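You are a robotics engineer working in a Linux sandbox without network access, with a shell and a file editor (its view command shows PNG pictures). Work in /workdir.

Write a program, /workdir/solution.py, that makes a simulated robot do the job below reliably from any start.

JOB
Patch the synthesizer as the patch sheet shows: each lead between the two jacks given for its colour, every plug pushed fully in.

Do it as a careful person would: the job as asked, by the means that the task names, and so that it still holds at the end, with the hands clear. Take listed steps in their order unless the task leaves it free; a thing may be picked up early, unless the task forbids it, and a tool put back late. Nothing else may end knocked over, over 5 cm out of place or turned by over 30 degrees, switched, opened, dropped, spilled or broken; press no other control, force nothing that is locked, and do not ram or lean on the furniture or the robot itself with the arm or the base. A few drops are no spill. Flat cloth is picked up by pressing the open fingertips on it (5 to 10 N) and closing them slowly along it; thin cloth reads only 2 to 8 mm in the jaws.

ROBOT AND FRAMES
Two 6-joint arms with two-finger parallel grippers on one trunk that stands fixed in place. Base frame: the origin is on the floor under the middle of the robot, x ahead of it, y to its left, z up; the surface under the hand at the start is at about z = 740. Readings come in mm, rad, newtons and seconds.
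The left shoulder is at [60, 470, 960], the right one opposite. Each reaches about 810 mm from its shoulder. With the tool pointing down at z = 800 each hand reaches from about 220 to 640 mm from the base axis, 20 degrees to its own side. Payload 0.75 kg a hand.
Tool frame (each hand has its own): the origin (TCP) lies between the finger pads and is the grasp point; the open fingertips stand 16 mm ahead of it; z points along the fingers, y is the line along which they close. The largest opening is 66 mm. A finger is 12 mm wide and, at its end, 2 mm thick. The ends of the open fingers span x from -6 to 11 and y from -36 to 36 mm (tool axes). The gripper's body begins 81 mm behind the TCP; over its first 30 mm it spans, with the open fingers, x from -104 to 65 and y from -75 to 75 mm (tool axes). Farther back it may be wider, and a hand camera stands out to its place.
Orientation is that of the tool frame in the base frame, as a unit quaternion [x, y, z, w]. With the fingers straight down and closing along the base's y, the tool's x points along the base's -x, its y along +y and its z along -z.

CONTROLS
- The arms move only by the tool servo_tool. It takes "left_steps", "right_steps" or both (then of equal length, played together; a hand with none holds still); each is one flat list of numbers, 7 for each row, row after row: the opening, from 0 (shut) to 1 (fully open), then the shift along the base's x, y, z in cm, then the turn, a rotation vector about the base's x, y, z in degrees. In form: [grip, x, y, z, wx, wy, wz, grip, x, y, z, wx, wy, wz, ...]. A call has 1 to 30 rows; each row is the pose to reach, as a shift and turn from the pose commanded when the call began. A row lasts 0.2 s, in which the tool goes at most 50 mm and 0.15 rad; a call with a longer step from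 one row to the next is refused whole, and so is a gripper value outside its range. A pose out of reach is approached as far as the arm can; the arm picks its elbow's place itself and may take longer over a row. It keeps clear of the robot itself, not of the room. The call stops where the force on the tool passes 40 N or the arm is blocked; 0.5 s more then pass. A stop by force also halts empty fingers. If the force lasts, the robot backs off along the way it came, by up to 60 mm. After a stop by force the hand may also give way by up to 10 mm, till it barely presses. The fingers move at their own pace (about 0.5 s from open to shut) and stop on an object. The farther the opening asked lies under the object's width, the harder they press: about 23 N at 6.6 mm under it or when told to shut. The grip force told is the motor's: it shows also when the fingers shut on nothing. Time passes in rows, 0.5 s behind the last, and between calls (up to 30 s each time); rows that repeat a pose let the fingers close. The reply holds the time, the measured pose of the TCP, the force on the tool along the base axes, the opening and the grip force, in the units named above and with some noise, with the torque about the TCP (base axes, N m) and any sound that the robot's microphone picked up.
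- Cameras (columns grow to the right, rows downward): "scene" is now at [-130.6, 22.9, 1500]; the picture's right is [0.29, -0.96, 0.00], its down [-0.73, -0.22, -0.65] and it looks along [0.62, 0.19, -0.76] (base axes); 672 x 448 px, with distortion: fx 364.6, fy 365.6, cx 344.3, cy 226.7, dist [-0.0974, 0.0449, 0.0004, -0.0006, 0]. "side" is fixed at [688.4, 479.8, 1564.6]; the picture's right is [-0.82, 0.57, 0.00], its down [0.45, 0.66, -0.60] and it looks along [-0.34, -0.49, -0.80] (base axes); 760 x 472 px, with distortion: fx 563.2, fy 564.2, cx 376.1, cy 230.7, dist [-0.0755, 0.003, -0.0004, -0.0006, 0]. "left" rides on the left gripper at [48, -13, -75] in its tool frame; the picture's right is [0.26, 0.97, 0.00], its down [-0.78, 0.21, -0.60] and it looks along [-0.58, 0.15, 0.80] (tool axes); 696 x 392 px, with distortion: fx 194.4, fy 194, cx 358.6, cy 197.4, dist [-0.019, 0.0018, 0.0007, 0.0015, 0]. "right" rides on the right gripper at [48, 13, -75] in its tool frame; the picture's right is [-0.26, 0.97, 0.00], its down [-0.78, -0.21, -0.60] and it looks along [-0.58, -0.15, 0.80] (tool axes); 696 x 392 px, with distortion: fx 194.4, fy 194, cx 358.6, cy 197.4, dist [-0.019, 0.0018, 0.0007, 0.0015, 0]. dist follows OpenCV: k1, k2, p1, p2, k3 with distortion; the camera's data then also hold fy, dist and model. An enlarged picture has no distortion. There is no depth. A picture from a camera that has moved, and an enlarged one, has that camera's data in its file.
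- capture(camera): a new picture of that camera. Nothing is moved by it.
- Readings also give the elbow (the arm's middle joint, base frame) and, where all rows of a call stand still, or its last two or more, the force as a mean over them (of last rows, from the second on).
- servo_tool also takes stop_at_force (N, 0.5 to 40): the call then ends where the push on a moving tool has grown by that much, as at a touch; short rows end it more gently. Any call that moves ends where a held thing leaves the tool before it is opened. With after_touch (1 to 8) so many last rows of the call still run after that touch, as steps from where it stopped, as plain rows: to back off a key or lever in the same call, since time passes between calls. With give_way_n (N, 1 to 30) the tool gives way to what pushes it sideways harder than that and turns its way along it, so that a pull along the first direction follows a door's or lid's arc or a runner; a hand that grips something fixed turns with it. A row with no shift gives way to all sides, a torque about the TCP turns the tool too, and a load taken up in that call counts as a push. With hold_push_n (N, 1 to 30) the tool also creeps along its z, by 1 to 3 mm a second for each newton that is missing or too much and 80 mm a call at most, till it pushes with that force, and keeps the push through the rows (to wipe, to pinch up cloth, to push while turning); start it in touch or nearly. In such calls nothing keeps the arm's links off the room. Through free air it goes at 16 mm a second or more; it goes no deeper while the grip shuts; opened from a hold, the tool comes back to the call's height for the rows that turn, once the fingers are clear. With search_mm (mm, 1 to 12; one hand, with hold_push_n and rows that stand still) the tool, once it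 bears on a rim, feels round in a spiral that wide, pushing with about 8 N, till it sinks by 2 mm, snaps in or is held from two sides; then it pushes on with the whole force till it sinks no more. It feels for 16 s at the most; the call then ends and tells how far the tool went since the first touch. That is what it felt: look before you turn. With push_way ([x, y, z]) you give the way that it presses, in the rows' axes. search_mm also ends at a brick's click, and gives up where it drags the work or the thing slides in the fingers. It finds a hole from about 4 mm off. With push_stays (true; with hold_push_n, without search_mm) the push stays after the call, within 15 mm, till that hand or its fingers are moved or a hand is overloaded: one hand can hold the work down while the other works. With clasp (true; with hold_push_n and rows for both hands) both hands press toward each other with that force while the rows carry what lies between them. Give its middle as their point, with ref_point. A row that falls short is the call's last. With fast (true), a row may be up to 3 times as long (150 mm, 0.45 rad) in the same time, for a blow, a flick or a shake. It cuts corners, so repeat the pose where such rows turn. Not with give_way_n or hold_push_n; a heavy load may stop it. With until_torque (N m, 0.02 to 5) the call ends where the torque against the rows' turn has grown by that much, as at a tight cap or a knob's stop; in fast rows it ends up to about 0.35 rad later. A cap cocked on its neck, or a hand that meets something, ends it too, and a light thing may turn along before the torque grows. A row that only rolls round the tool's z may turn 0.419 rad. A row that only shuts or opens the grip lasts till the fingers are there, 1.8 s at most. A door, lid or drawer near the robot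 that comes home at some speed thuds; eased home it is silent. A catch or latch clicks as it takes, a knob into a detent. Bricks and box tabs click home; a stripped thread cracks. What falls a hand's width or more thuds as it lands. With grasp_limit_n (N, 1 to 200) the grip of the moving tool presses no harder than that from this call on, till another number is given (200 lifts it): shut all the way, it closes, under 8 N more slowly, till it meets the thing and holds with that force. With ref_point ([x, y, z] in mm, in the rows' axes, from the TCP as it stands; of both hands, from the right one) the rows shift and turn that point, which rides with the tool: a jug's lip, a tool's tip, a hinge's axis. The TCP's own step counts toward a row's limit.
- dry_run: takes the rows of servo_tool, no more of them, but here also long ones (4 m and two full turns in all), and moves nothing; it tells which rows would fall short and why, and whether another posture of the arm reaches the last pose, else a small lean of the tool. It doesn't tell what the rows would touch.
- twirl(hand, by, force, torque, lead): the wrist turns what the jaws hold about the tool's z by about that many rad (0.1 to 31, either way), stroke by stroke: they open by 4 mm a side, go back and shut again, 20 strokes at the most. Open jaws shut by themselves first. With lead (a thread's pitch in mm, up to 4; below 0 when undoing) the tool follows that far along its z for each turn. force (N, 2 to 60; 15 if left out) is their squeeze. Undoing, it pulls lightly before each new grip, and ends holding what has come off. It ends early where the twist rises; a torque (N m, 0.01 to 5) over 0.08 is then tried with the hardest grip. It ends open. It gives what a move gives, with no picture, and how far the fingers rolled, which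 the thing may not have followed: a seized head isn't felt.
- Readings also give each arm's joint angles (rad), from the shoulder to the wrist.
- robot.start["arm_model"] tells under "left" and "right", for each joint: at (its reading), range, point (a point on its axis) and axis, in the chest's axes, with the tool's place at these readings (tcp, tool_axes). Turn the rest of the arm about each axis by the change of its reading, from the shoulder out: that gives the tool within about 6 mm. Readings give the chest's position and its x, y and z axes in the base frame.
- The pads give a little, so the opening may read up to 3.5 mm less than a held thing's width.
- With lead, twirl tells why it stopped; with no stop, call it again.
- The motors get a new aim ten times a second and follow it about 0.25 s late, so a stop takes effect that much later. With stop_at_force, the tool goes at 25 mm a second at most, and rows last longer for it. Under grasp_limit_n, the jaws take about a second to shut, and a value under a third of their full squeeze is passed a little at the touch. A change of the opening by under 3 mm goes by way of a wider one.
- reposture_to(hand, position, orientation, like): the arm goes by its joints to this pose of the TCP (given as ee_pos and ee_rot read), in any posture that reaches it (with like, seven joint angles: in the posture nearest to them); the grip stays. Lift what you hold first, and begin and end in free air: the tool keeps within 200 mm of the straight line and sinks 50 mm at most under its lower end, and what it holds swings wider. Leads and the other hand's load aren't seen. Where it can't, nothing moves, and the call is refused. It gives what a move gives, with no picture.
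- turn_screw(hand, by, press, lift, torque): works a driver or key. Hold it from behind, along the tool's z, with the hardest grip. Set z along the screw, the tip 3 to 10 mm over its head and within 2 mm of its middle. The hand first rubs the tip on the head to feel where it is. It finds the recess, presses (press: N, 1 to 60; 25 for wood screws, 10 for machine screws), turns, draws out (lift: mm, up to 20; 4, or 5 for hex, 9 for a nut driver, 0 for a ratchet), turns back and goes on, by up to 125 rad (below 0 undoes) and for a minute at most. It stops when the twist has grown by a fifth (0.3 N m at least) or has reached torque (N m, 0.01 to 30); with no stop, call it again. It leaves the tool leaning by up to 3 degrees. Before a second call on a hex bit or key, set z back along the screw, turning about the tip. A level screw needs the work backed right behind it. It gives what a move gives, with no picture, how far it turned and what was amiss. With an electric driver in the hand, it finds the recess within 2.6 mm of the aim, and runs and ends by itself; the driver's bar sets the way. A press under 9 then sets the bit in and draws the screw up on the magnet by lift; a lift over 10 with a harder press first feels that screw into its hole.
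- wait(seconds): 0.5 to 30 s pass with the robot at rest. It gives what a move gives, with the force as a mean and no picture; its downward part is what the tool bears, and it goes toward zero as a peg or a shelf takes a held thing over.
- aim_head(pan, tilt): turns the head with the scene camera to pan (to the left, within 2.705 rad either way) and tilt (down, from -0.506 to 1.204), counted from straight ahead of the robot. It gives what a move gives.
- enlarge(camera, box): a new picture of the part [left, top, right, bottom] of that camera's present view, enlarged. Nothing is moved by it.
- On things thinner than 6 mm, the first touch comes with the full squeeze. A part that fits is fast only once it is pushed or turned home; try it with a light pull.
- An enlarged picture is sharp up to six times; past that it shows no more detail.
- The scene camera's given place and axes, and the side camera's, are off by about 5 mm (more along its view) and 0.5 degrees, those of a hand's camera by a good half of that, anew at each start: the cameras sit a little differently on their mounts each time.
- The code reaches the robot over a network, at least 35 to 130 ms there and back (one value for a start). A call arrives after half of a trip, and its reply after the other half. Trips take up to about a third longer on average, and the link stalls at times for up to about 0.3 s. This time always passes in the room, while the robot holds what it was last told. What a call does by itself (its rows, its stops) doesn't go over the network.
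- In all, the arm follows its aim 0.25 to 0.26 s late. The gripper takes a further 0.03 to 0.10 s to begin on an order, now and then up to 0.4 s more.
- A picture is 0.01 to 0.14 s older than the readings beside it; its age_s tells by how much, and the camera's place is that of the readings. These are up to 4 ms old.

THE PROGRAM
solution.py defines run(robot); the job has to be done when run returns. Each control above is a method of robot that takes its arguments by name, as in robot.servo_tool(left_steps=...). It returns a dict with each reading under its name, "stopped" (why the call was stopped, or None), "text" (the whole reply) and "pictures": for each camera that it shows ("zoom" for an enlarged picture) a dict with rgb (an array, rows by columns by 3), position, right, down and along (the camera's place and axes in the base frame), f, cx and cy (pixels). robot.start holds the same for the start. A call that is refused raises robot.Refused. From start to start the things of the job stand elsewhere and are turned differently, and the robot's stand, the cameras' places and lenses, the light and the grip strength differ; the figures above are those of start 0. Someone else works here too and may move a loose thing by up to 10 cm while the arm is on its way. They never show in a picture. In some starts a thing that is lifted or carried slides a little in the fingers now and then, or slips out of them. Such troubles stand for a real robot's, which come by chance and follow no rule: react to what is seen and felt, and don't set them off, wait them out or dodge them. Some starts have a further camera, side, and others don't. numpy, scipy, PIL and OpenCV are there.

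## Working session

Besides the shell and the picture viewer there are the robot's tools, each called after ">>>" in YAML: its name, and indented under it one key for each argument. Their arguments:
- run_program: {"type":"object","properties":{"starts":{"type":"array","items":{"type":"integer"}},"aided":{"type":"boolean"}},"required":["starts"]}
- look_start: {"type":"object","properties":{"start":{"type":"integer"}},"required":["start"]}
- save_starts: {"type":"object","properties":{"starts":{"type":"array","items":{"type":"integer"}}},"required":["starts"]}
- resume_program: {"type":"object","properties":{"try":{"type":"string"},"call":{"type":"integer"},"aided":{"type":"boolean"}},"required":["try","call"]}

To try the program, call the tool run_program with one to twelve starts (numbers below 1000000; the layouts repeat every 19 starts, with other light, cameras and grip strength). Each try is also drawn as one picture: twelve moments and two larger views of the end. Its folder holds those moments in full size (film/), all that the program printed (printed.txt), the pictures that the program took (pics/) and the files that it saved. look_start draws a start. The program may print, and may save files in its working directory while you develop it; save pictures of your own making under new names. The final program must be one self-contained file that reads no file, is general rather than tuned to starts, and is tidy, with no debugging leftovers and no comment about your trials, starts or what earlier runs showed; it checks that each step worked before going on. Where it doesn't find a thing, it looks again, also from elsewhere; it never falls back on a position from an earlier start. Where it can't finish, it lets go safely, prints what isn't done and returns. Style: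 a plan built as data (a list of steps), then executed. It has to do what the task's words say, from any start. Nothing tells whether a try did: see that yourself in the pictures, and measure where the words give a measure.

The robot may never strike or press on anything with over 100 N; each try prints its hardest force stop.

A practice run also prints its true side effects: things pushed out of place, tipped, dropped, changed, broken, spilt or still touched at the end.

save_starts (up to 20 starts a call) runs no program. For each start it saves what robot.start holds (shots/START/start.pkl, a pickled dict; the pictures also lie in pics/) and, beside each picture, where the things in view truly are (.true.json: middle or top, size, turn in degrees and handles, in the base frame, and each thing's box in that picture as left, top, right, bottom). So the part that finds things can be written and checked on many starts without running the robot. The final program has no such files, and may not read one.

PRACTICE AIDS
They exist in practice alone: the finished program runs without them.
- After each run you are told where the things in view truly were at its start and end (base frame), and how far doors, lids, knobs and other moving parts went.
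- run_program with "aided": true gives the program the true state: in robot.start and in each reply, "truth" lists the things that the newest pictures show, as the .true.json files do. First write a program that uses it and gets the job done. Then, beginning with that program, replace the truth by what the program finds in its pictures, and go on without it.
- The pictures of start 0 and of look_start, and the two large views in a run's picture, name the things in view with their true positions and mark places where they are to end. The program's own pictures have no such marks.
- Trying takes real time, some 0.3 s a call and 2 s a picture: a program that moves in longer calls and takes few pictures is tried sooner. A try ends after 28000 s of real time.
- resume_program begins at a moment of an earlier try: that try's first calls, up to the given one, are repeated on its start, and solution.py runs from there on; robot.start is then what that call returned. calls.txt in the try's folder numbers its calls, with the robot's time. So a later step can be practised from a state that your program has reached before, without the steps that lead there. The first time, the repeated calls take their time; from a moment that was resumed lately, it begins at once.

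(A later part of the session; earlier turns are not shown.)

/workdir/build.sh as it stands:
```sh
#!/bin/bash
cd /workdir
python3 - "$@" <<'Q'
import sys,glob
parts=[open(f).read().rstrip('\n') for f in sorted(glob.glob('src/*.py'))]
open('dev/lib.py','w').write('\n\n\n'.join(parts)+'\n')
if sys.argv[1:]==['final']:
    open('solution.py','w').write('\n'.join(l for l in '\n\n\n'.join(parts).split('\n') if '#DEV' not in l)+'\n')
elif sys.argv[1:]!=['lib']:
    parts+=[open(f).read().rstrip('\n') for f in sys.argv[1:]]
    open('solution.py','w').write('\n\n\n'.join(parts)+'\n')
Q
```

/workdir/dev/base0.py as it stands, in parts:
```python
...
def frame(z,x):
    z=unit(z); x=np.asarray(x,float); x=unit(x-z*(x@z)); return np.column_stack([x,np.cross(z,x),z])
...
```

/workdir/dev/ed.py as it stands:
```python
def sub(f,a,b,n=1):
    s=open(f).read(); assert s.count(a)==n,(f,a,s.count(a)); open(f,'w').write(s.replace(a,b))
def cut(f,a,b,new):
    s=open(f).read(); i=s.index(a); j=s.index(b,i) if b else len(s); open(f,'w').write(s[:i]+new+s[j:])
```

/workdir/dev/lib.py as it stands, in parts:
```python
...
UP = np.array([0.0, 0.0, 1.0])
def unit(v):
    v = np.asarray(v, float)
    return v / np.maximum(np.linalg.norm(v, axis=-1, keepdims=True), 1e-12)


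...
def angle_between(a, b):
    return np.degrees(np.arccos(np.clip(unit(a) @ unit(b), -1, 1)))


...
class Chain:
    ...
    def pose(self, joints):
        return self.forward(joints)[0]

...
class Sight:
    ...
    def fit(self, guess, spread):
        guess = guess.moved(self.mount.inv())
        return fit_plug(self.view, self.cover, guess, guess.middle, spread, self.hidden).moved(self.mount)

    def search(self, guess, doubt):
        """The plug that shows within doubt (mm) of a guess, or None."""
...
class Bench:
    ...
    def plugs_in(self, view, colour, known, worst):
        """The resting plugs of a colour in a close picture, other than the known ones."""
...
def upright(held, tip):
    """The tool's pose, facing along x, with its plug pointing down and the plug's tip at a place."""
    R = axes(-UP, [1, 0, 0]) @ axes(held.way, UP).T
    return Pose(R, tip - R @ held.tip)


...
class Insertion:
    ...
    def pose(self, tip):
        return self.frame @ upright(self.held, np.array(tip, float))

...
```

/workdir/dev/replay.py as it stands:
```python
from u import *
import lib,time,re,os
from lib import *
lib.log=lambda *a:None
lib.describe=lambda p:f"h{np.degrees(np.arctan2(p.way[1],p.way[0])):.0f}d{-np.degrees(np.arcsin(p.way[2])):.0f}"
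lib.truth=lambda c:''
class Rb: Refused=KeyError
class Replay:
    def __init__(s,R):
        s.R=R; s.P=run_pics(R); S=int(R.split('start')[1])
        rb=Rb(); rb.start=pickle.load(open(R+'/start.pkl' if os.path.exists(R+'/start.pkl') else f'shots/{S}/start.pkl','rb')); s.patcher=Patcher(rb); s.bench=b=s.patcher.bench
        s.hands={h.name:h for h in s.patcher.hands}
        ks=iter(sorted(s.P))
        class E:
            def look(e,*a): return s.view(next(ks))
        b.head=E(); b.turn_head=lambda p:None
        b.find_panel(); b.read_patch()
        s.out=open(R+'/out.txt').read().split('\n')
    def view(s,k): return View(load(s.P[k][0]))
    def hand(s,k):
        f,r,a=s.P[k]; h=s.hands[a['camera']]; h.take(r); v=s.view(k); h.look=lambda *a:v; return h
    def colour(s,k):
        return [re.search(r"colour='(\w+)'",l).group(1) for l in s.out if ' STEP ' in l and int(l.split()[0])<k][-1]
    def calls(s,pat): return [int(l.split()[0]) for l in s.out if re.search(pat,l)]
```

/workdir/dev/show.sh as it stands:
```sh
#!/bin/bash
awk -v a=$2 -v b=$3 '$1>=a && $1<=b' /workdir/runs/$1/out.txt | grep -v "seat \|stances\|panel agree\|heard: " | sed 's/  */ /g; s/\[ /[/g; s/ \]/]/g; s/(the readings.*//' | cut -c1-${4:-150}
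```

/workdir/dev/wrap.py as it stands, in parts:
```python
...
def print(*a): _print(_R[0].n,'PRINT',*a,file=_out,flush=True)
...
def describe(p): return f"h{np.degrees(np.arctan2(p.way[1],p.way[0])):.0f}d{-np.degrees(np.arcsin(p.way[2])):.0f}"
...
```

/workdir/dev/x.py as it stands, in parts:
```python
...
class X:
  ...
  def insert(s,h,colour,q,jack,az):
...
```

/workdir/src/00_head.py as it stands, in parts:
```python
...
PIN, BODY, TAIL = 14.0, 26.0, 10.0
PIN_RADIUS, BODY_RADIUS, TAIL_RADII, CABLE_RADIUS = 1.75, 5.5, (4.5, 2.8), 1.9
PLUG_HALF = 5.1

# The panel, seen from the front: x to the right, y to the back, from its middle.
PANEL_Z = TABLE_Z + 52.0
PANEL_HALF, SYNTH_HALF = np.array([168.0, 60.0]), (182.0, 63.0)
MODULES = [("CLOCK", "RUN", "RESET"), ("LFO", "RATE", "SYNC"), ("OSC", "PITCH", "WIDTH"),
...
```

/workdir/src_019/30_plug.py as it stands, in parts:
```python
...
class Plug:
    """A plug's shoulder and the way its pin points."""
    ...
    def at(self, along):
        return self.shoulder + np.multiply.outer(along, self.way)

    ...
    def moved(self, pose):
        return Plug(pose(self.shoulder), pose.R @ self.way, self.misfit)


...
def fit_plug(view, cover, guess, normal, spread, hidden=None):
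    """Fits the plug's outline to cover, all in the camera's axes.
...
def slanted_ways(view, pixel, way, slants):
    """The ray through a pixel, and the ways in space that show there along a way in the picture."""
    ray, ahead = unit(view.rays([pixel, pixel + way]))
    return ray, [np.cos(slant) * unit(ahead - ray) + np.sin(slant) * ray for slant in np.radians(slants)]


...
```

```bash
cd /workdir && cat src/30_plug.py src/25_fingers.py
```

```text
# ---------------------------------------------------------------- plugs

class Plug:
    """A plug's shoulder and the way its pin points."""

    def __init__(self, shoulder, way, misfit=0.0):
        self.shoulder, self.way, self.misfit = np.asarray(shoulder, float), unit(way), misfit

    def at(self, along):
        return self.shoulder + np.multiply.outer(along, self.way)

    @property
    def tip(self):
        return self.at(PIN)

    @property
    def middle(self):
        return self.at(-BODY / 2)

    def moved(self, pose):
        return Plug(pose(self.shoulder), pose.R @ self.way, self.misfit)


def rings(corners, *radii_and_heights):
    angles = (np.arange(corners) + 0.5) * 2 * np.pi / corners
    return np.array([[r * np.cos(a), r * np.sin(a), z] for r, z in radii_and_heights for a in angles])


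# Body, tail and the start of the cable, from the middle of the body.
PLUG_PARTS = [rings(8, (BODY_RADIUS, BODY / 2), (BODY_RADIUS, -BODY / 2)),
              rings(12, (TAIL_RADII[0], 2 - BODY / 2), (TAIL_RADII[0], -BODY / 2), (TAIL_RADII[1], -BODY / 2 - TAIL)),
              rings(12, (CABLE_RADIUS, -BODY / 2), (CABLE_RADIUS, -BODY / 2 - TAIL - 12))]
PLUG_PIN = rings(12, (PIN_RADIUS, BODY / 2), (PIN_RADIUS, BODY / 2 + PIN))


def outline_distance(view, frame, pixels):
    """How far pixels lie outside the coloured outline of a plug at frame (in the camera's axes)."""
    def outside(part):
        corners = view.pixels(frame(part))
        hull = corners[cv2.convexHull(corners.astype(np.float32), returnPoints=False)[:, 0]]
        way = unit(np.roll(hull, -1, 0) - hull)
        normals = np.column_stack([way[:, 1], -way[:, 0]])
        return (normals @ pixels.T - (hull * normals).sum(1)[:, None]).max(0)

    distance = np.min([outside(part) for part in PLUG_PARTS], axis=0)
    pin_in_front = frame.R[:, 2] @ frame([0, 0, BODY / 2]) < 0
    return np.maximum(distance, -outside(PLUG_PIN)) if pin_in_front else distance


def fit_plug(view, cover, guess, normal, spread, hidden=None):
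    """Fits the plug's outline to cover, all in the camera's axes.

    spread tells how sure the guess is: along normal, sideways and lengthwise (mm), then in its
    turn about normal and its tilt toward it (degrees). The misfit is the outline's mean error in mm.
    """
    start = Pose(axes(guess.way, normal), guess.middle)
    scale = view.focal[0] / max(start.t[2], 40.0)
    usable = np.ones(cover.shape, bool) if hidden is None else ~hidden

    def band(x, width):
        frame = start.nudged(x)
        ends = view.pixels(frame([[0, 0, BODY / 2], [0, 0, -BODY / 2 - TAIL - 2.5]]))
        low = np.clip(ends.min(0) - 8 * scale - width, 0, view.size - 1).astype(int)
        high = np.clip(ends.max(0) + 8 * scale + width, 0, view.size - 1).astype(int)
        stride = max(1, int(width / 3))
        pixels = np.mgrid[low[0]:high[0] + 1:stride, low[1]:high[1] + 1:stride].reshape(2, -1).T
        pixels = pixels[(pixels - ends[1]) @ (ends[0] - ends[1]) >= 0]
        pixels = pixels[np.abs(outline_distance(view, frame, pixels)) < width]
        return pixels[usable[pixels[:, 1], pixels[:, 0]]], stride

    def settle(x, blur, roll, rounds):
        pixels, stride = band(x, 3 * blur)
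        if len(pixels) * stride ** 2 < 25 * scale * 6 * blur:
            return x, np.inf
        seen = (cv2.GaussianBlur(cover, (0, 0), np.sqrt(blur ** 2 - 1)) if blur > 1.2 else cover)
        seen = seen[pixels[:, 1], pixels[:, 0]]

        def misses(y):
            return 0.5 - 0.5 * np.tanh(0.85 * (outline_distance(view, start.nudged(y), pixels) - y[6]) / blur) - seen

        x = robust_fit(misses, x, [*spread, roll, 0.1], 0.25, rounds)[0]
        return x, (np.sqrt(np.mean(misses(x) ** 2)) * 4.6 * blur + max(abs(x[6]) - 1.3, 0)) / scale

    x = np.zeros(7)
    for blur in (2.0, 1.0, 0.4):
        x, misfit = settle(x, max(1.1, blur * scale), 0.01, 3)
    if scale > 3 and misfit < 1.5:
        tries = [settle(x + [0, 0, 0, 0, 0, roll, 0], 1.1, 30, 3) for roll in (-15, 0, 15)]
        x, misfit = settle(min(tries, key=lambda found: found[1])[0], 1.1, 30, 3)
    frame = start.nudged(x)
    spine = view.pixels(frame(np.outer(np.linspace(-BODY / 2 - TAIL, BODY / 2, 19), UP)))
    if np.mean(sample(cover, spine) * view.inside(spine)) < 0.35:
        misfit = np.inf
    plug = Plug(frame([0, 0, BODY / 2]), frame.R[:, 2], misfit)
    plug.frame, plug.x = frame, x #DEV
    return plug


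def plug_shapes(cover, scale, most=4):
    """Where cover looks like a plug seen at scale (px per mm): (its middle, its way in the picture), best first."""
    grain = 0.6
    coarse = cv2.resize(cover, None, fx=grain / scale, fy=grain / scale, interpolation=cv2.INTER_AREA)
    rows, columns = np.mgrid[-18:19, -18:19] / grain
    angles = np.radians(np.arange(0, 360, 12))
    scores = []
    for angle in angles:
        along = (columns * np.cos(angle) + rows * np.sin(angle)) / 0.95
        aside = np.abs(rows * np.cos(angle) - columns * np.sin(angle))
        radius = np.interp(along, [-BODY / 2 - TAIL, -BODY / 2], [TAIL_RADII[1], PLUG_HALF])
        outside = np.maximum(aside - radius, along - BODY / 2)
        telling = np.where(along > BODY / 2, 2, np.clip(aside - 1.5, 0.2, 1) * (along > -BODY / 2 - TAIL))
        kernel = np.tanh(0.5 - outside) * (outside < 4) * telling
        kernel /= np.where(kernel > 0, kernel[kernel > 0].sum(), -kernel[kernel < 0].sum())
        scores.append(cv2.filter2D(coarse, -1, kernel, borderType=cv2.BORDER_CONSTANT))
    best, turn = np.max(scores, axis=0), np.argmax(scores, axis=0)
    shapes = []
    while len(shapes) < most and best.max() > 0.33:
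        column, row = cv2.minMaxLoc(best)[3]
        shapes.append(((np.array([column, row]) + 0.5) * scale / grain - 0.5, heading(angles[turn[row, column]])[:2]))
        plug_shapes.scores = getattr(plug_shapes, 'scores', [])[-9:] + [round(float(best.max()), 2)] #DEV
        cv2.line(best, *[tuple(int(n) for n in np.round([column, row] + end * grain * shapes[-1][1]))
                         for end in (12, -24)], 0, int(15 * grain))
    return shapes


def slanted_ways(view, pixel, way, slants):
    """The ray through a pixel, and the ways in space that show there along a way in the picture."""
    ray, ahead = unit(view.rays([pixel, pixel + way]))
    return ray, [np.cos(slant) * unit(ahead - ray) + np.sin(slant) * ray for slant in np.radians(slants)]


def resting_plug(view, cover, hidden, pixel, way, level):
    """The plug, lying or leaning on a level, that shows at a pixel of a far camera; in the base frame."""
    up = view.pose.R.T @ UP
    fits = []
    for sense in (1, -1):
        ray, ways = slanted_ways(view, pixel, sense * way, (-50, -25, 0, 25, 50))
        flat = unit(ways[2] - ray * (ways[2] @ up) / (ray @ up))
        for guess in [flat] + [w for w in ways if w @ up < -0.2]:
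            height = level + max(PLUG_HALF, 1.5 - (PIN + BODY / 2) * (guess @ up))
            middle = ray * (height - view.pose.t[2]) / (ray @ up)
            spread = [0.3, 5, 5, 15, 1 if guess is flat else 10]
            plug = fit_plug(view, cover, Plug(middle + guess * BODY / 2, guess), up if guess is flat else ray,
                            spread, hidden)
            fits.append((plug.misfit * (0.8 if guess is flat else 1), plug))
    resting_plug.fits = fits #DEV
    return min(fits, key=lambda fit: fit[0])[1].moved(view.pose)
# ---------------------------------------------------------------- the fingers in their own camera

def finger_outline(opening):
    """Points on the outline of both fingers, and the way the outline runs there."""
    points, ways = [], []
    for side in (1, -1):
        for (a, b), count in zip(FINGER_EDGES, (30, 30, 6)):
            along = a + (b - a) * np.linspace(0, 1, count + 4)[2:-2, None]
            points.append((along + [0, opening / 2, 0]) * [1, side, 1])
            ways.append(np.tile(unit(b - a) * [side, 1, side], (count, 1)))
    return np.vstack(points), np.vstack(ways)


def fit_mount(view, mount):
    """The camera's true place on the hand, from the outline of the fully open fingers: (pose, share seen)."""
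    points, ways = finger_outline(FULL_OPENING)
    darkness = -np.log(np.clip(cv2.GaussianBlur(view.grey, (0, 0), 0.7), 25, 110))

    def outline(x):
        return view.pixels(mount.nudged(x).inv()(points))

    way = unit(view.pixels(mount.inv()(points + 0.1 * ways)) - outline(np.zeros(6)))
    normals = np.column_stack([way[:, 1], -way[:, 0]])
    tries = []
    for start in np.vstack([np.zeros(6), 3 * np.eye(6)[:3], -3 * np.eye(6)[:3]]):
        x = start
        for reach in (14, 10, 6, 3, 2):
            edges = outline(x) + normals * find_edges(darkness, outline(x), normals, reach)[0][:, None]
            x = robust_fit(lambda y: ((outline(y) - edges) * normals).sum(1), x,
                           [3, 3, 4, 0.3, 0.3, 0.3], reach / 6, 3)[0]
        offsets, steepness = find_edges(darkness, outline(x), normals, 3)
        tries.append((mount.nudged(x), np.mean((np.abs(offsets) < 0.7) & (steepness > 0.05))))
    return max(tries, key=lambda found: found[1])


def finger_mask(view, mount, opening, margin=1.0):
    """The pixels that the fingers may cover."""
    mask = np.zeros(view.grey.shape, np.uint8)
    hull = np.array([[7.4, 0.3, 16], [7.4, 2.5, 16], [-2, 0.3, 16], [-2, 2.5, 16], [15, 17.5, -20],
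                     [17, 4.6, -30], [17, 21.7, -30], [-21.1, 5.5, -40], [-21.1, 25, -40]])
    root = np.array([[x, y, z] for x, z in ((17, -30), (26, -44), (27, -55), (-26, -55), (-21.1, -40))
                     for y in (6.5, 26.0)])
    for side in (1, -1):
        for part in (hull, root):
            corners = view.pixels(mount.inv()((part + [0, opening / 2, 0]) * [1, side, 1]))
            cv2.fillConvexPoly(mask, cv2.convexHull(np.round(corners).astype(np.int32)), 1)
    size = 2 * int(margin * view.focal[0] / 100) + 1
    return cv2.dilate(mask, np.ones((size, size), np.uint8)) > 0
```

```bash
cd /workdir && dev/show.sh 020_start2 50 66; echo; dev/show.sh 020_start9 204 218; echo; dev/show.sh 020_start11 232 270; echo; dev/show.sh 020_start1 158 180; cat src/40_panel.py | sed -n 1,75p
```

```text
50 cand [355.3 136.2 767.2] h-120d64 0.25
50 eye scene [0.17] truth T[437 171 803]h-167d90 T[367 141 756]h-149d38
50 choice left [355.3 136.2 767.2] h-120d64 tilt 35 [-0.7 0.7 -0.1] 0.3 ENV GATE
52 search [(0.31, 20, 25), (0.26, 17, 27), (0.26, 21, 30)]
52 found [8.3 7. -4.6] h-134d58 0.26 T[437 171 803]h-167d90 T[367 141 756]h-149d38
54 back 20 miss [3.6 12.3 5.5] tilt 20.7 0.2 fit 0.09 F [0.2 0.2 0.5] z 755.0
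56 back 20 miss [3.6 1.2 2.1] tilt 31.0 -0.0 fit 0.1 F [2.8 -2.7 -2.4] z 751.1
58 back 20 miss [0.8 1.3 0.8] tilt 34.3 0.4 fit 0.09 F [2.3 -3.5 -0.4] z 750.2
60 back 0 miss [-1.9 3.5 4.7] tilt 35.7 0.2 fit 0.1 F [-0.4 0.4 1.2] z 749.5
62 back 0 miss [-1. 4. 3.8] tilt 35.3 -0.2 fit 0.1 F [-1.5 3.3 -0.2] z 749.8
64 back 0 miss [-0.4 4.6 3.3] tilt 34.9 -0.2 fit 0.1 F [-2.6 2.2 1.2] z 749.8
66 back 0 miss [1.3 5.2 4.5] tilt 33.9 -0.1 fit 0.08 F [0.9 0.1 -0.8] z 749.9
66 PRINT Setback: the fingers do not come to rest round the purple plug
66 SETBACK the fingers do not come to rest round the purple plug T[437 171 803]h-167d90 T[367 141 756]h-149d38

204 STEP Step(colour='green', jacks=('ENV OUT', 'AMP LEVEL'), ends=1) real 484 robot 319.8 at 16:51:13
206 cand [522.5 -108.7 745.] h164d1 0.29
206 cand [511.2 -151. 745.1] h164d1 0.3
206 eye scene [0.0, 0.0] truth T[512 -146 745]h164d0 T[524 -103 745]h164d0
206 choice right [511.2 -151. 745.1] h164d1 tilt -15 [0.3 1. 0.] 5.6 None
208 search [(0.21, 0, 6), (0.21, 0, 6), (0.52, 89, 7)]
208 found [-5. -0.6 -2.6] h164d0 0.21 T[512 -146 745]h164d0 T[524 -103 745]h164d0
210 back 20 miss [0.4 0.4 -3.2] tilt -9.8 -0.4 fit 0.22 F [-3.7 -2.2 2.2] z 740.8
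212 back 0 miss [-6.1 5.1 -3.2] tilt -16.2 0.3 fit 0.26 F [-11.4 -4.9 11.] z 742.0
214 back 0 miss [-5.8 5.6 -3.4] tilt -13.9 0.3 fit 0.27 F [-6.8 0.7 6.7] z 741.5
216 back 0 miss [4.9 4.9 5.9] tilt -15.9 -0.0 fit 0.28 F [3.2 1.9 -1.5] z 741.7
218 back 0 miss [4.6 4.6 5.3] tilt -15.2 -0.2 fit 0.29 F [-2.6 -5.6 4.7] z 741.9
218 PRINT Setback: the fingers do not come to rest round the green plug
218 SETBACK the fingers do not come to rest round the green plug T[511 -146 745]h164d0 T[524 -103 745]h164d0

232 STEP Step(colour='green', jacks=('ENV OUT', 'AMP LEVEL'), ends=1) real 613 robot 413.9 at 16:53:22
234 cand [563.9 -171.3 745.] h-173d3 0.28
234 cand [570.2 -215.2 744.9] h-172d3 0.29
234 eye scene [0.0, 0.0] truth T[552 -208 745]h-172d0 T[546 -164 745]h-173d0
234 choice right [570.2 -215.2 744.9] h-172d3 tilt -15 [-0.1 1. 0.] 5.6 None
236 search [(0.2, 2, 1), (0.2, 2, 1), (0.51, 95, 4)]
236 found [-0.3 -1. -0.9] h-170d2 0.2 T[552 -208 745]h-172d0 T[546 -164 745]h-173d0
238 back 20 miss [-0.9 5.6 -6.4] tilt -7.5 -0.3 fit 0.2 F [-4.2 -1.5 0.7] z 737.7
240 back 20 miss [2.5 -5.2 -2.4] tilt -14.0 -0.6 fit 0.3 F [4. 2. -3.5] z 738.1
242 back 0 miss [-4.6 5.8 1.8] tilt -18.8 0.5 fit 0.29 F [-10.6 -4.2 9.9] z 738.6
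244 back 0 miss [-4.2 5.5 2.5] tilt -17.2 0.6 fit 0.29 F [-5.7 -0.4 4.5] z 738.6
246 back 0 miss [-0.3 6.1 1.6] tilt -13.1 -0.1 fit 0.3 F [-3.8 -0.1 3.3] z 738.0
248 back 0 miss [1.9 6.3 0.4] tilt -14.4 0.3 fit 0.32 F [4.2 5. 1.4] z 738.0
248 PRINT Setback: the fingers do not come to rest round the green plug
248 SETBACK the fingers do not come to rest round the green plug T[552 -208 745]h-172d0 T[546 -164 745]h-173d0
252 STEP Step(colour='green', jacks=('ENV OUT', 'AMP LEVEL'), ends=1) real 648 robot 438.0 at 16:53:57
254 cand [563.9 -171.3 745.] h-173d3 0.27
254 cand [569.9 -217. 744.9] h-171d3 0.29
254 eye scene [0.0, 0.0] truth T[551 -209 745]h-171d0 T[546 -164 746]h-173d0
254 choice right [563.9 -171.3 745.] h-173d3 tilt -15 [-0.1 1. 0.] 5.8 None
256 search [(0.2, 2, 1), (0.2, 2, 1), (0.52, 94, 4)]
256 found [-0.3 -1.1 -0.7] h-171d2 0.2 T[551 -209 745]h-171d0 T[546 -164 746]h-173d0
258 back 20 miss [-1.7 6.7 -4.] tilt -7.3 -0.2 fit 0.19 F [-4. -4. 1.5] z 737.9
260 back 20 miss [3.1 -4.6 -2.1] tilt -13.4 -0.7 fit 0.29 F [4.4 3.7 -1.6] z 738.0
262 back 20 miss [0.2 0.4 -0.8] tilt -13.7 -0.2 fit 0.26 F [4.2 3.2 -2.1] z 737.8
264 back 0 miss [-5.6 5.8 1.9] tilt -19.2 -0.2 fit 0.29 F [-10.6 -4.3 9.9] z 738.7
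266 back 0 miss [-2.1 6. 1.9] tilt -15.2 0.8 fit 0.28 F [-4. -0.8 3.1] z 738.3
268 back 0 miss [-1.9 6.1 2.] tilt -15.2 0.3 fit 0.29 F [2.4 3.2 0.5] z 738.3
270 back 0 miss [2.3 6.8 0.1] tilt -13.1 -0.1 fit 0.32 F [4.1 4.8 -0.8] z 737.8
270 PRINT Setback: the fingers do not come to rest round the green plug
270 SETBACK the fingers do not come to rest round the green plug T[551 -209 745]h-171d0 T[546 -164 746]h-173d0

159 cand [412.6 -72.4 769.3] h149d70 0.19
159 eye scene [0.0] truth T[557 -139 803]h-178d90 T[436 -81 756]h100d36
159 choice left [412.6 -72.4 769.3] h149d70 tilt 35 [0.5 0.9 0.] 0.9 LFO OUT
161 search [(0.29, 31, 23), (0.27, 24, 27), (0.33, 27, 21)]
161 found [5.7 -2. -10.3] h167d61 0.27 T[557 -139 803]h-178d90 T[436 -81 756]h100d36
161 regrasp 35 [0.6 0.7 -0.2] 1.0
164 back 20 miss [1.2 10. -2.2] tilt 21.3 -7.2 fit 0.18 F [-2.8 4.2 1.6] z 756.7
166 back 20 miss [-0.9 -2.8 1.5] tilt 25.4 -1.0 fit 0.13 F [-4.5 4.5 0.6] z 757.9
166 PRINT Setback: the left hand can't reach
166 SETBACK the left hand can't reach T[557 -139 803]h-178d90 T[436 -81 756]h100d36
170 STEP Step(colour='blue', jacks=('LFO OUT', 'FILTER CUTOFF'), ends=2) real 374 robot 262.5 at 16:50:13
172 cand [651.9 -152.6 756.8] h103d73 0.8
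173 cand [414.1 -72.6 767.2] h149d70 0.2
173 eye scene [0.0] truth T[557 -139 803]h-178d90 T[436 -81 756]h100d36
173 choice left [414.1 -72.6 767.2] h149d70 tilt 35 [0.8 0.5 -0.2] 0.9 LFO OUT
175 search [(0.33, 37, 13), (0.33, 34, 14), (0.41, 36, 13)]
175 found [6.6 3.2 -5.8] h177d50 0.33 T[557 -139 803]h-178d90 T[436 -81 756]h100d36
175 regrasp 35 [0.4 0.8 -0.3] 1.6
178 back 20 miss [-3.9 9. 1.7] tilt 22.5 4.4 fit 0.15 F [-3.1 4.5 1.3] z 758.4
178 PRINT Setback: the left hand can't reach
178 SETBACK the left hand can't reach T[557 -139 803]h-178d90 T[436 -81 756]h100d36
# ---------------------------------------------------------------- the synthesizer's panel

PRINT_SCALE = 4.0


def panel_grid(scale, half=PANEL_HALF):
    """Points of the panel, one for each pixel of a picture of it."""
    x, y = np.meshgrid(*[(np.arange(round(2 * h * scale)) + 0.5) / scale - h for h in half])
    return np.stack([x, y, 0 * x], -1)


def drawn_jacks(scale, half):
    """The jacks, and the dark boxes round the outputs."""
    x, y, _ = np.moveaxis(panel_grid(scale, half), -1, 0)
    picture = np.full(x.shape, 185, np.float32)
    for middle in MODULE_X:
        picture[(np.abs(x - middle) < 13) & (np.abs(y + 40) < 16)] = 48
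    for jack in JACKS.values():
        gap = np.hypot(x - jack[0], y - jack[1])
        picture[gap < 5.3] = 125
        picture[gap < 2.2] = 20
    return picture


def drawn_panel(scale, half=PANEL_HALF):
    """The panel's main marks and its surroundings, without its lettering."""
    x, y, _ = np.moveaxis(panel_grid(scale, half), -1, 0)
    picture = drawn_jacks(scale, half)
    picture[np.abs(x[..., None] - MODULE_X - 28).min(-1) < 0.5] = 60
    picture[(np.abs(x) > PANEL_HALF[0]) | (y < -PANEL_HALF[1])] = 40
    picture[y > PANEL_HALF[1]] = 100
    return picture


def spot(view, image, draw, half, planes, area_half):
    """Where on any of these planes the image is most like a drawing: (pose, likeness)."""
    scale = 0.5
    pattern = cv2.resize(draw(4 * scale, half), None, fx=0.25, fy=0.25, interpolation=cv2.INTER_AREA)
    pattern = cv2.GaussianBlur(pattern, (0, 0), 1.0)
    area = panel_grid(scale, area_half)
    best = (planes[0], -1.0)
    for plane in planes:
        flat = cv2.GaussianBlur(sample(image, view.project(plane(area))), (0, 0), 0.8)
        _, likeness, _, (column, row) = cv2.minMaxLoc(cv2.matchTemplate(flat, pattern, cv2.TM_CCOEFF_NORMED))
        if likeness > best[1]:
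            best = (Pose(plane.R, plane(area[row, column] + [*(half - 0.5 / scale), 0])), likeness)
    return best


def spot_panel(view):
    """The panel's rough pose in a picture of the table: (pose, likeness)."""
    middle = view.on_level(view.size / 2, PANEL_Z)[0]
    planes = [Pose(rotation(yaw * UP), middle) for yaw in np.radians(np.arange(-150, -29, 1.5))]
    return spot(view, view.grey, drawn_panel, PANEL_HALF + 10, planes, (520, 340))


def panel_matches(view, camera, picture, reach, size, hidden):
    """Points of the panel's picture and the pixels where the view shows them; camera is in the panel's axes."""
    width, height = view.size
    lens = np.array([[view.focal[0], 0, view.centre[0]], [0, view.focal[1], view.centre[1]], [0, 0, 1]])
    to_camera = camera.inv()
    to_pixels = lens @ np.column_stack([to_camera.R[:, :2], to_camera.t])
    step = 1 / PRINT_SCALE
    from_print = np.array([[step, 0, step / 2 - PANEL_HALF[0]], [0, step, step / 2 - PANEL_HALF[1]], [0, 0, 1]])
    tripled = np.array([[3, 0, 1], [0, 3, 1], [0, 0, 1.0]])
    expected = cv2.warpPerspective(picture, tripled @ to_pixels @ from_print, (3 * width, 3 * height),
                                   borderMode=cv2.BORDER_REPLICATE)
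    blur = max(0.7, reach / 16)
    expected = cv2.GaussianBlur(cv2.resize(expected, (width, height), interpolation=cv2.INTER_AREA), (0, 0), blur)
    seen = cv2.GaussianBlur(view.grey, (0, 0), blur)

    columns, rows = np.meshgrid(np.arange(width), np.arange(height))
    on_panel = np.stack([columns, rows, np.ones_like(rows)], -1) @ np.linalg.inv(to_pixels).T
    x, y = np.moveaxis(on_panel[..., :2] / np.maximum(on_panel[..., 2:], 1e-9), -1, 0)
    usable = (np.abs(x) < PANEL_HALF[0] - 2) & (y > 1 - PANEL_HALF[1]) & (y < KNOB_Y - 10)
```

```bash
cd /workdir && cat > dev/t31.py <<'E'
import re,glob,sys,numpy as np
for d in sorted(glob.glob(f'runs/{sys.argv[1]}_start*')):
    T=None
    for l in open(d+'/out.txt'):
        if ' STEP ' in l: c=re.search(r"colour='(\w+)'.*ends=(\d)",l).groups()
        if ' eye ' in l: T=[(np.array(m[0].split(),float),int(m[1]),int(m[2])) for m in re.findall(r'T\[([^\]]*)\]h(-?\d+)d(-?\d+)',l)]; eye=l.split()[2]
        if ' choice ' in l:
            m=re.search(r'\[([^\]]*)\] h(-?\d+)d(-?\d+)',l); p=np.array(m[1].split(),float)
            t=min(T,key=lambda t:np.linalg.norm(t[0]-p))
            if int(m[3])>12 or t[2]>12: print(d[9:],l.split()[0],c,eye,'est',m[2],m[3],'true',t[1],t[2],'z',t[0][2],'err',(p-t[0]).round())
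E
python3 dev/t31.py 020
```

```text
start1 61 ('purple', '2') scene est 156 75 true 176 25 z 751.0 err [-23.   5.  16.]
start1 159 ('blue', '2') scene est 149 70 true 100 36 z 756.0 err [-23.   9.  13.]
start1 173 ('blue', '2') scene est 149 70 true 100 36 z 756.0 err [-22.   8.  11.]
start1 189 ('blue', '2') side est 158 43 true 100 36 z 756.0 err [ 1. -7.  6.]
start1 245 ('red', '2') scene est 173 70 true 71 39 z 757.0 err [-22.   8.  11.]
start1 328 ('green', '2') scene est 149 70 true 145 28 z 753.0 err [-24.  10.  15.]
start1 387 ('yellow', '2') scene est -139 63 true -102 35 z 755.0 err [-21.   9.  12.]
start10 48 ('purple', '2') scene est 166 61 true -159 50 z 760.0 err [-3. -4.  9.]
start10 104 ('blue', '2') scene est 149 57 true 51 46 z 759.0 err [-4. -5.  9.]
start10 160 ('red', '2') scene est 168 38 true 50 45 z 758.0 err [ 4. -3. -2.]
start11 92 ('purple', '2') scene est 178 62 true -177 52 z 760.0 err [14. -8.  4.]
start11 149 ('blue', '2') scene est -169 35 true -153 45 z 758.0 err [17. -8. -2.]
start11 207 ('red', '2') scene est -160 60 true 139 50 z 760.0 err [ 9. -7. 10.]
start11 335 ('green', '2') scene est -138 59 true -162 40 z 761.0 err [12. -7.  8.]
start11 398 ('yellow', '2') scene est 163 65 true -175 55 z 761.0 err [11. -7.  7.]
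start12 47 ('purple', '2') scene est -119 58 true -151 41 z 757.0 err [-6. -5. 11.]
start12 104 ('blue', '2') scene est 156 58 true 68 47 z 759.0 err [-7. -5. 12.]
start12 186 ('red', '2') scene est -179 35 true 164 37 z 756.0 err [-0. -4.  1.]
start12 266 ('green', '2') scene est -157 67 true -107 47 z 759.0 err [-7. -3. 10.]
start12 325 ('yellow', '2') scene est -108 51 true -71 43 z 758.0 err [-4. -3.  6.]
start13 48 ('purple', '2') scene est -171 40 true -45 46 z 759.0 err [-2.  3. -1.]
start13 107 ('blue', '2') scene est 141 68 true 175 32 z 754.0 err [-14.   3.  17.]
start13 172 ('red', '2') scene est 172 41 true 127 49 z 759.0 err [-2.  2. -2.]
start13 218 ('green', '1') scene est -104 16 true -113 5 z 746.0 err [-10.   6.  13.]
start13 251 ('green', '2') scene est 151 36 true -174 42 z 758.0 err [-4.  2. -0.]
start13 306 ('yellow', '2') scene est -125 51 true -55 40 z 757.0 err [-11.   4.  11.]
start2 50 ('purple', '2') scene est -120 64 true -149 38 z 756.0 err [-12.  -5.  11.]
start2 72 ('purple', '2') scene est -120 64 true -149 38 z 756.0 err [-12.  -5.  11.]
start2 136 ('blue', '2') scene est 178 33 true -161 36 z 756.0 err [-5. -2. -0.]
start2 196 ('red', '2') scene est -158 62 true 160 48 z 759.0 err [-10.  -1.  10.]
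start2 254 ('green', '2') scene est 169 37 true 116 44 z 758.0 err [-3. -1. -2.]
start2 310 ('yellow', '2') scene est -113 46 true -19 40 z 757.0 err [-5. -1.  2.]
start3 55 ('purple', '2') scene est -172 64 true 167 46 z 759.0 err [-3.  9.  8.]
start3 116 ('blue', '2') scene est 157 32 true -70 36 z 755.0 err [ 1. 10.  1.]
start3 187 ('red', '2') scene est 174 67 true 141 47 z 759.0 err [-5. 10.  9.]
start3 276 ('green', '2') scene est -137 58 true -167 43 z 757.0 err [-5. 10. 12.]
start3 336 ('yellow', '2') scene est -122 47 true -56 43 z 758.0 err [-3. 10.  6.]
start4 185 ('purple', '2') scene est 140 64 true 147 38 z 756.0 err [ -7. -10.  14.]
start4 243 ('blue', '2') scene est 167 34 true -165 41 z 757.0 err [  2. -10.  -0.]
start4 304 ('red', '2') scene est 164 56 true -170 52 z 760.0 err [-1. -9.  6.]
start4 391 ('green', '2') scene est 153 32 true -27 41 z 757.0 err [  3. -10.  -1.]
start4 562 ('yellow', '2') scene est 166 23 true -20 17 z 748.0 err [-1. -9.  7.]
start5 48 ('purple', '2') scene est 165 67 true 153 41 z 757.0 err [ -7. -11.  10.]
start5 113 ('blue', '2') scene est 174 65 true -178 51 z 760.0 err [-6. -9.  9.]
start5 169 ('red', '2') scene est -173 62 true 133 50 z 759.0 err [-7. -9. 10.]
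start5 246 ('green', '2') scene est 158 58 true 142 40 z 757.0 err [-5. -8.  7.]
start5 303 ('yellow', '2') scene est -130 54 true -100 40 z 757.0 err [-7. -9.  9.]
start7 52 ('purple', '2') scene est 159 59 true -174 53 z 760.0 err [-3. -4.  4.]
start7 117 ('blue', '2') scene est -172 68 true 176 57 z 761.0 err [-5. -4.  8.]
start7 247 ('red', '2') scene est 137 51 true 109 42 z 757.0 err [-6. -5.  8.]
start7 359 ('green', '2') scene est 144 31 true -165 38 z 756.0 err [ 2. -4. -2.]
start7 439 ('yellow', '2') scene est -126 53 true -58 40 z 757.0 err [-6. -3. 10.]
start8 67 ('purple', '2') scene est -174 37 true -160 45 z 758.0 err [  6.   6. -11.]
start8 128 ('blue', '2') scene est 149 28 true 12 31 z 754.0 err [-2.  2.  0.]
start8 188 ('red', '2') scene est 142 50 true 36 43 z 758.0 err [-5.  1.  5.]
start8 274 ('green', '2') scene est 164 34 true 29 40 z 757.0 err [-0.  2. -2.]
start8 344 ('yellow', '2') scene est -160 6 true -159 17 z 748.0 err [ 2.  2. -3.]
start8 362 ('yellow', '2') scene est -116 66 true -156 17 z 748.0 err [-13.   1.  19.]
start8 373 ('yellow', '2') scene est -116 67 true -156 17 z 748.0 err [-13.   1.  19.]
start8 389 ('yellow', '2') side est -137 21 true -156 17 z 748.0 err [-3.  8.  5.]
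start8 411 ('yellow', '2') scene est -130 64 true -161 17 z 748.0 err [-13.   1.  20.]
start8 422 ('yellow', '2') scene est -155 14 true -161 17 z 748.0 err [-5.  1.  7.]
start8 443 ('yellow', '2') scene est -130 64 true -161 17 z 748.0 err [-13.   1.  20.]
start8 459 ('yellow', '2') side est -140 21 true -161 17 z 748.0 err [-2.  5.  3.]
start9 48 ('purple', '2') scene est 168 68 true -141 47 z 759.0 err [-10.  -9.   8.]
start9 110 ('blue', '2') scene est 167 69 true 37 40 z 757.0 err [-12.  -9.  12.]
start9 175 ('red', '2') scene est -171 36 true -150 38 z 756.0 err [-3. -7.  1.]
start9 278 ('green', '2') scene est 180 35 true -34 39 z 756.0 err [-3. -7.  0.]
start9 336 ('yellow', '2') scene est -150 69 true -119 58 z 761.0 err [-7. -7.  6.]
```

```bash
cd /workdir && cp -r src src_020 && python3 - <<'E'
import sys; sys.path.insert(0,'dev')
from ed import *
cut('src/30_plug.py','def resting_plug',None,'''def resting_height(way):
    """How far above a level the middle of a plug is that lies on it, or leans on its pin."""
    return max(PLUG_HALF, 1.5 - (PIN + BODY / 2) * way[2])


def resting_plug(view, cover, hidden, pixel, way, level):
    """The plug, lying or leaning on a level, that shows at a pixel of a far camera; in the base frame."""
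    up = view.pose.R.T @ UP
    fits = []
    for sense in (1, -1):
        ray, ways = slanted_ways(view, pixel, sense * way, (0, -15, 15, -30, 30, -45, 45))
        flat = unit(ways[0] - ray * (ways[0] @ up) / (ray @ up))
        for guess in [flat] + [w for w in ways if w @ up < -0.2]:
            middle = ray * (level + resting_height(view.pose.R @ guess) - view.pose.t[2]) / (ray @ up)
            plug = fit_plug(view, cover, Plug(middle + guess * BODY / 2, guess), up if guess is flat else ray,
                            [0.3, 5, 5, 15, 1], hidden).moved(view.pose)
            rarity = 0.8 if guess is flat else 1 + min(((angle_between(plug.way, -UP) - USUAL_LEAN) / 30) ** 2, 0.5)
            fits.append((plug.misfit * rarity, plug))
    resting_plug.fits = fits #DEV
    return min(fits, key=lambda fit: fit[0])[1]
''')
sub('src/00_head.py','PLUG_HALF = 5.1\n','PLUG_HALF = 5.1\n\n# An arching cable holds its loose plug up on the pin, about so many degrees from upright.\nUSUAL_LEAN = 48.0\n')
E
./build.sh lib
cat > dev/t32.py <<'E'
from replay import *
import glob,sys
np.set_printoptions(precision=0,suppress=True,linewidth=200)
E=[]
for d in sorted(glob.glob(f'runs/{sys.argv[1]}_start*')):
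    T=None; R=Replay(d); cands=[]
    for l in open(d+'/out.txt'):
        if ' STEP ' in l: c=re.search(r"colour='(\w+)'.*ends=(\d)",l).groups(); cands=[]
        if ' cand ' in l: cands.append((int(l.split()[0]),np.array(re.search(r'\[([^\]]*)\]',l)[1].split(),float),l.split()[-1]))
        if ' eye ' in l: T=[(np.array(m[0].split(),float),int(m[1]),int(m[2])) for m in re.findall(r'T\[([^\]]*)\]h(-?\d+)d(-?\d+)',l)]; eye=l.split()[2]
        if ' choice ' in l:
            m=re.search(r'\[([^\]]*)\] h(-?\d+)d(-?\d+)',l); p=np.array(m[1].split(),float)
            t=min(T,key=lambda t:np.linalg.norm(t[0]-p))
            k,_,mf=min(cands,key=lambda q:np.linalg.norm(q[1]-p))
            ps=R.bench.plugs_in(R.view(k),c[0],[],0.8)
            q=min((x.plug for x in ps),key=lambda x:np.linalg.norm(x.at(-11)-p))
            dip=-np.degrees(np.arcsin(q.way[2]))
            if int(m[3])>12 or t[2]>12 or dip>12:
                E.append((int(m[3])-t[2],dip-t[2],float(mf),q.misfit))
                if abs(dip-t[2])>11: print(d[9:],k,c,eye,'old',m[2],m[3],mf,'new',lib.describe(q),round(q.misfit,2),'true',t[2],'err',q.at(-11)-t[0])
E=np.array(E); print(len(E),np.sqrt((E**2).mean(0)).tolist(),np.abs(E).max(0).tolist())
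E
time python3 dev/t32.py 020
```

```text
start11 92 ('purple', '2') scene old 178 62 0.2 new h-179d34 0.24 true 52 err [19. -7. -4.]
start11 398 ('yellow', '2') scene old 163 65 0.19 new h170d35 0.23 true 55 err [19. -7. -5.]
start12 325 ('yellow', '2') scene old -108 51 0.23 new h-101d55 0.19 true 43 err [-3. -3.  5.]
start2 196 ('red', '2') scene old -158 62 0.14 new h-167d35 0.17 true 48 err [-2. -1. -3.]
start3 187 ('red', '2') scene old 174 67 0.18 new h173d35 0.2 true 47 err [ 3.  9. -3.]
start4 562 ('yellow', '2') scene old 166 23 0.26 new h167d5 0.33 true 17 err [ 5. -9. -3.]
start5 113 ('blue', '2') scene old 174 65 0.19 new h173d35 0.19 true 51 err [  2. -10.  -4.]
start5 169 ('red', '2') scene old -173 62 0.16 new h-177d35 0.18 true 50 err [  1. -10.  -3.]
start7 117 ('blue', '2') scene old -172 68 0.24 new h-172d35 0.3 true 57 err [ 3. -3. -4.]
start8 128 ('blue', '2') scene old 149 28 0.21 new h139d42 0.24 true 31 err [-5.  1.  5.]
start8 411 ('yellow', '2') scene old -130 64 0.23 new h-151d30 0.26 true 17 err [-5.  1.  7.]
start8 443 ('yellow', '2') scene old -130 64 0.23 new h-151d30 0.26 true 17 err [-5.  1.  7.]
start9 336 ('yellow', '2') scene old -150 69 0.23 new h-162d37 0.31 true 58 err [ 0. -6. -5.]
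69 [20.32667983325064, 9.124008677302255, 0.20262051343279172, 0.22743527446690256] [50.0, 21.632816165558765, 0.34, 0.39973783896198073]
real	2m5.263s
user	2m3.035s
sys	0m1.243s
```

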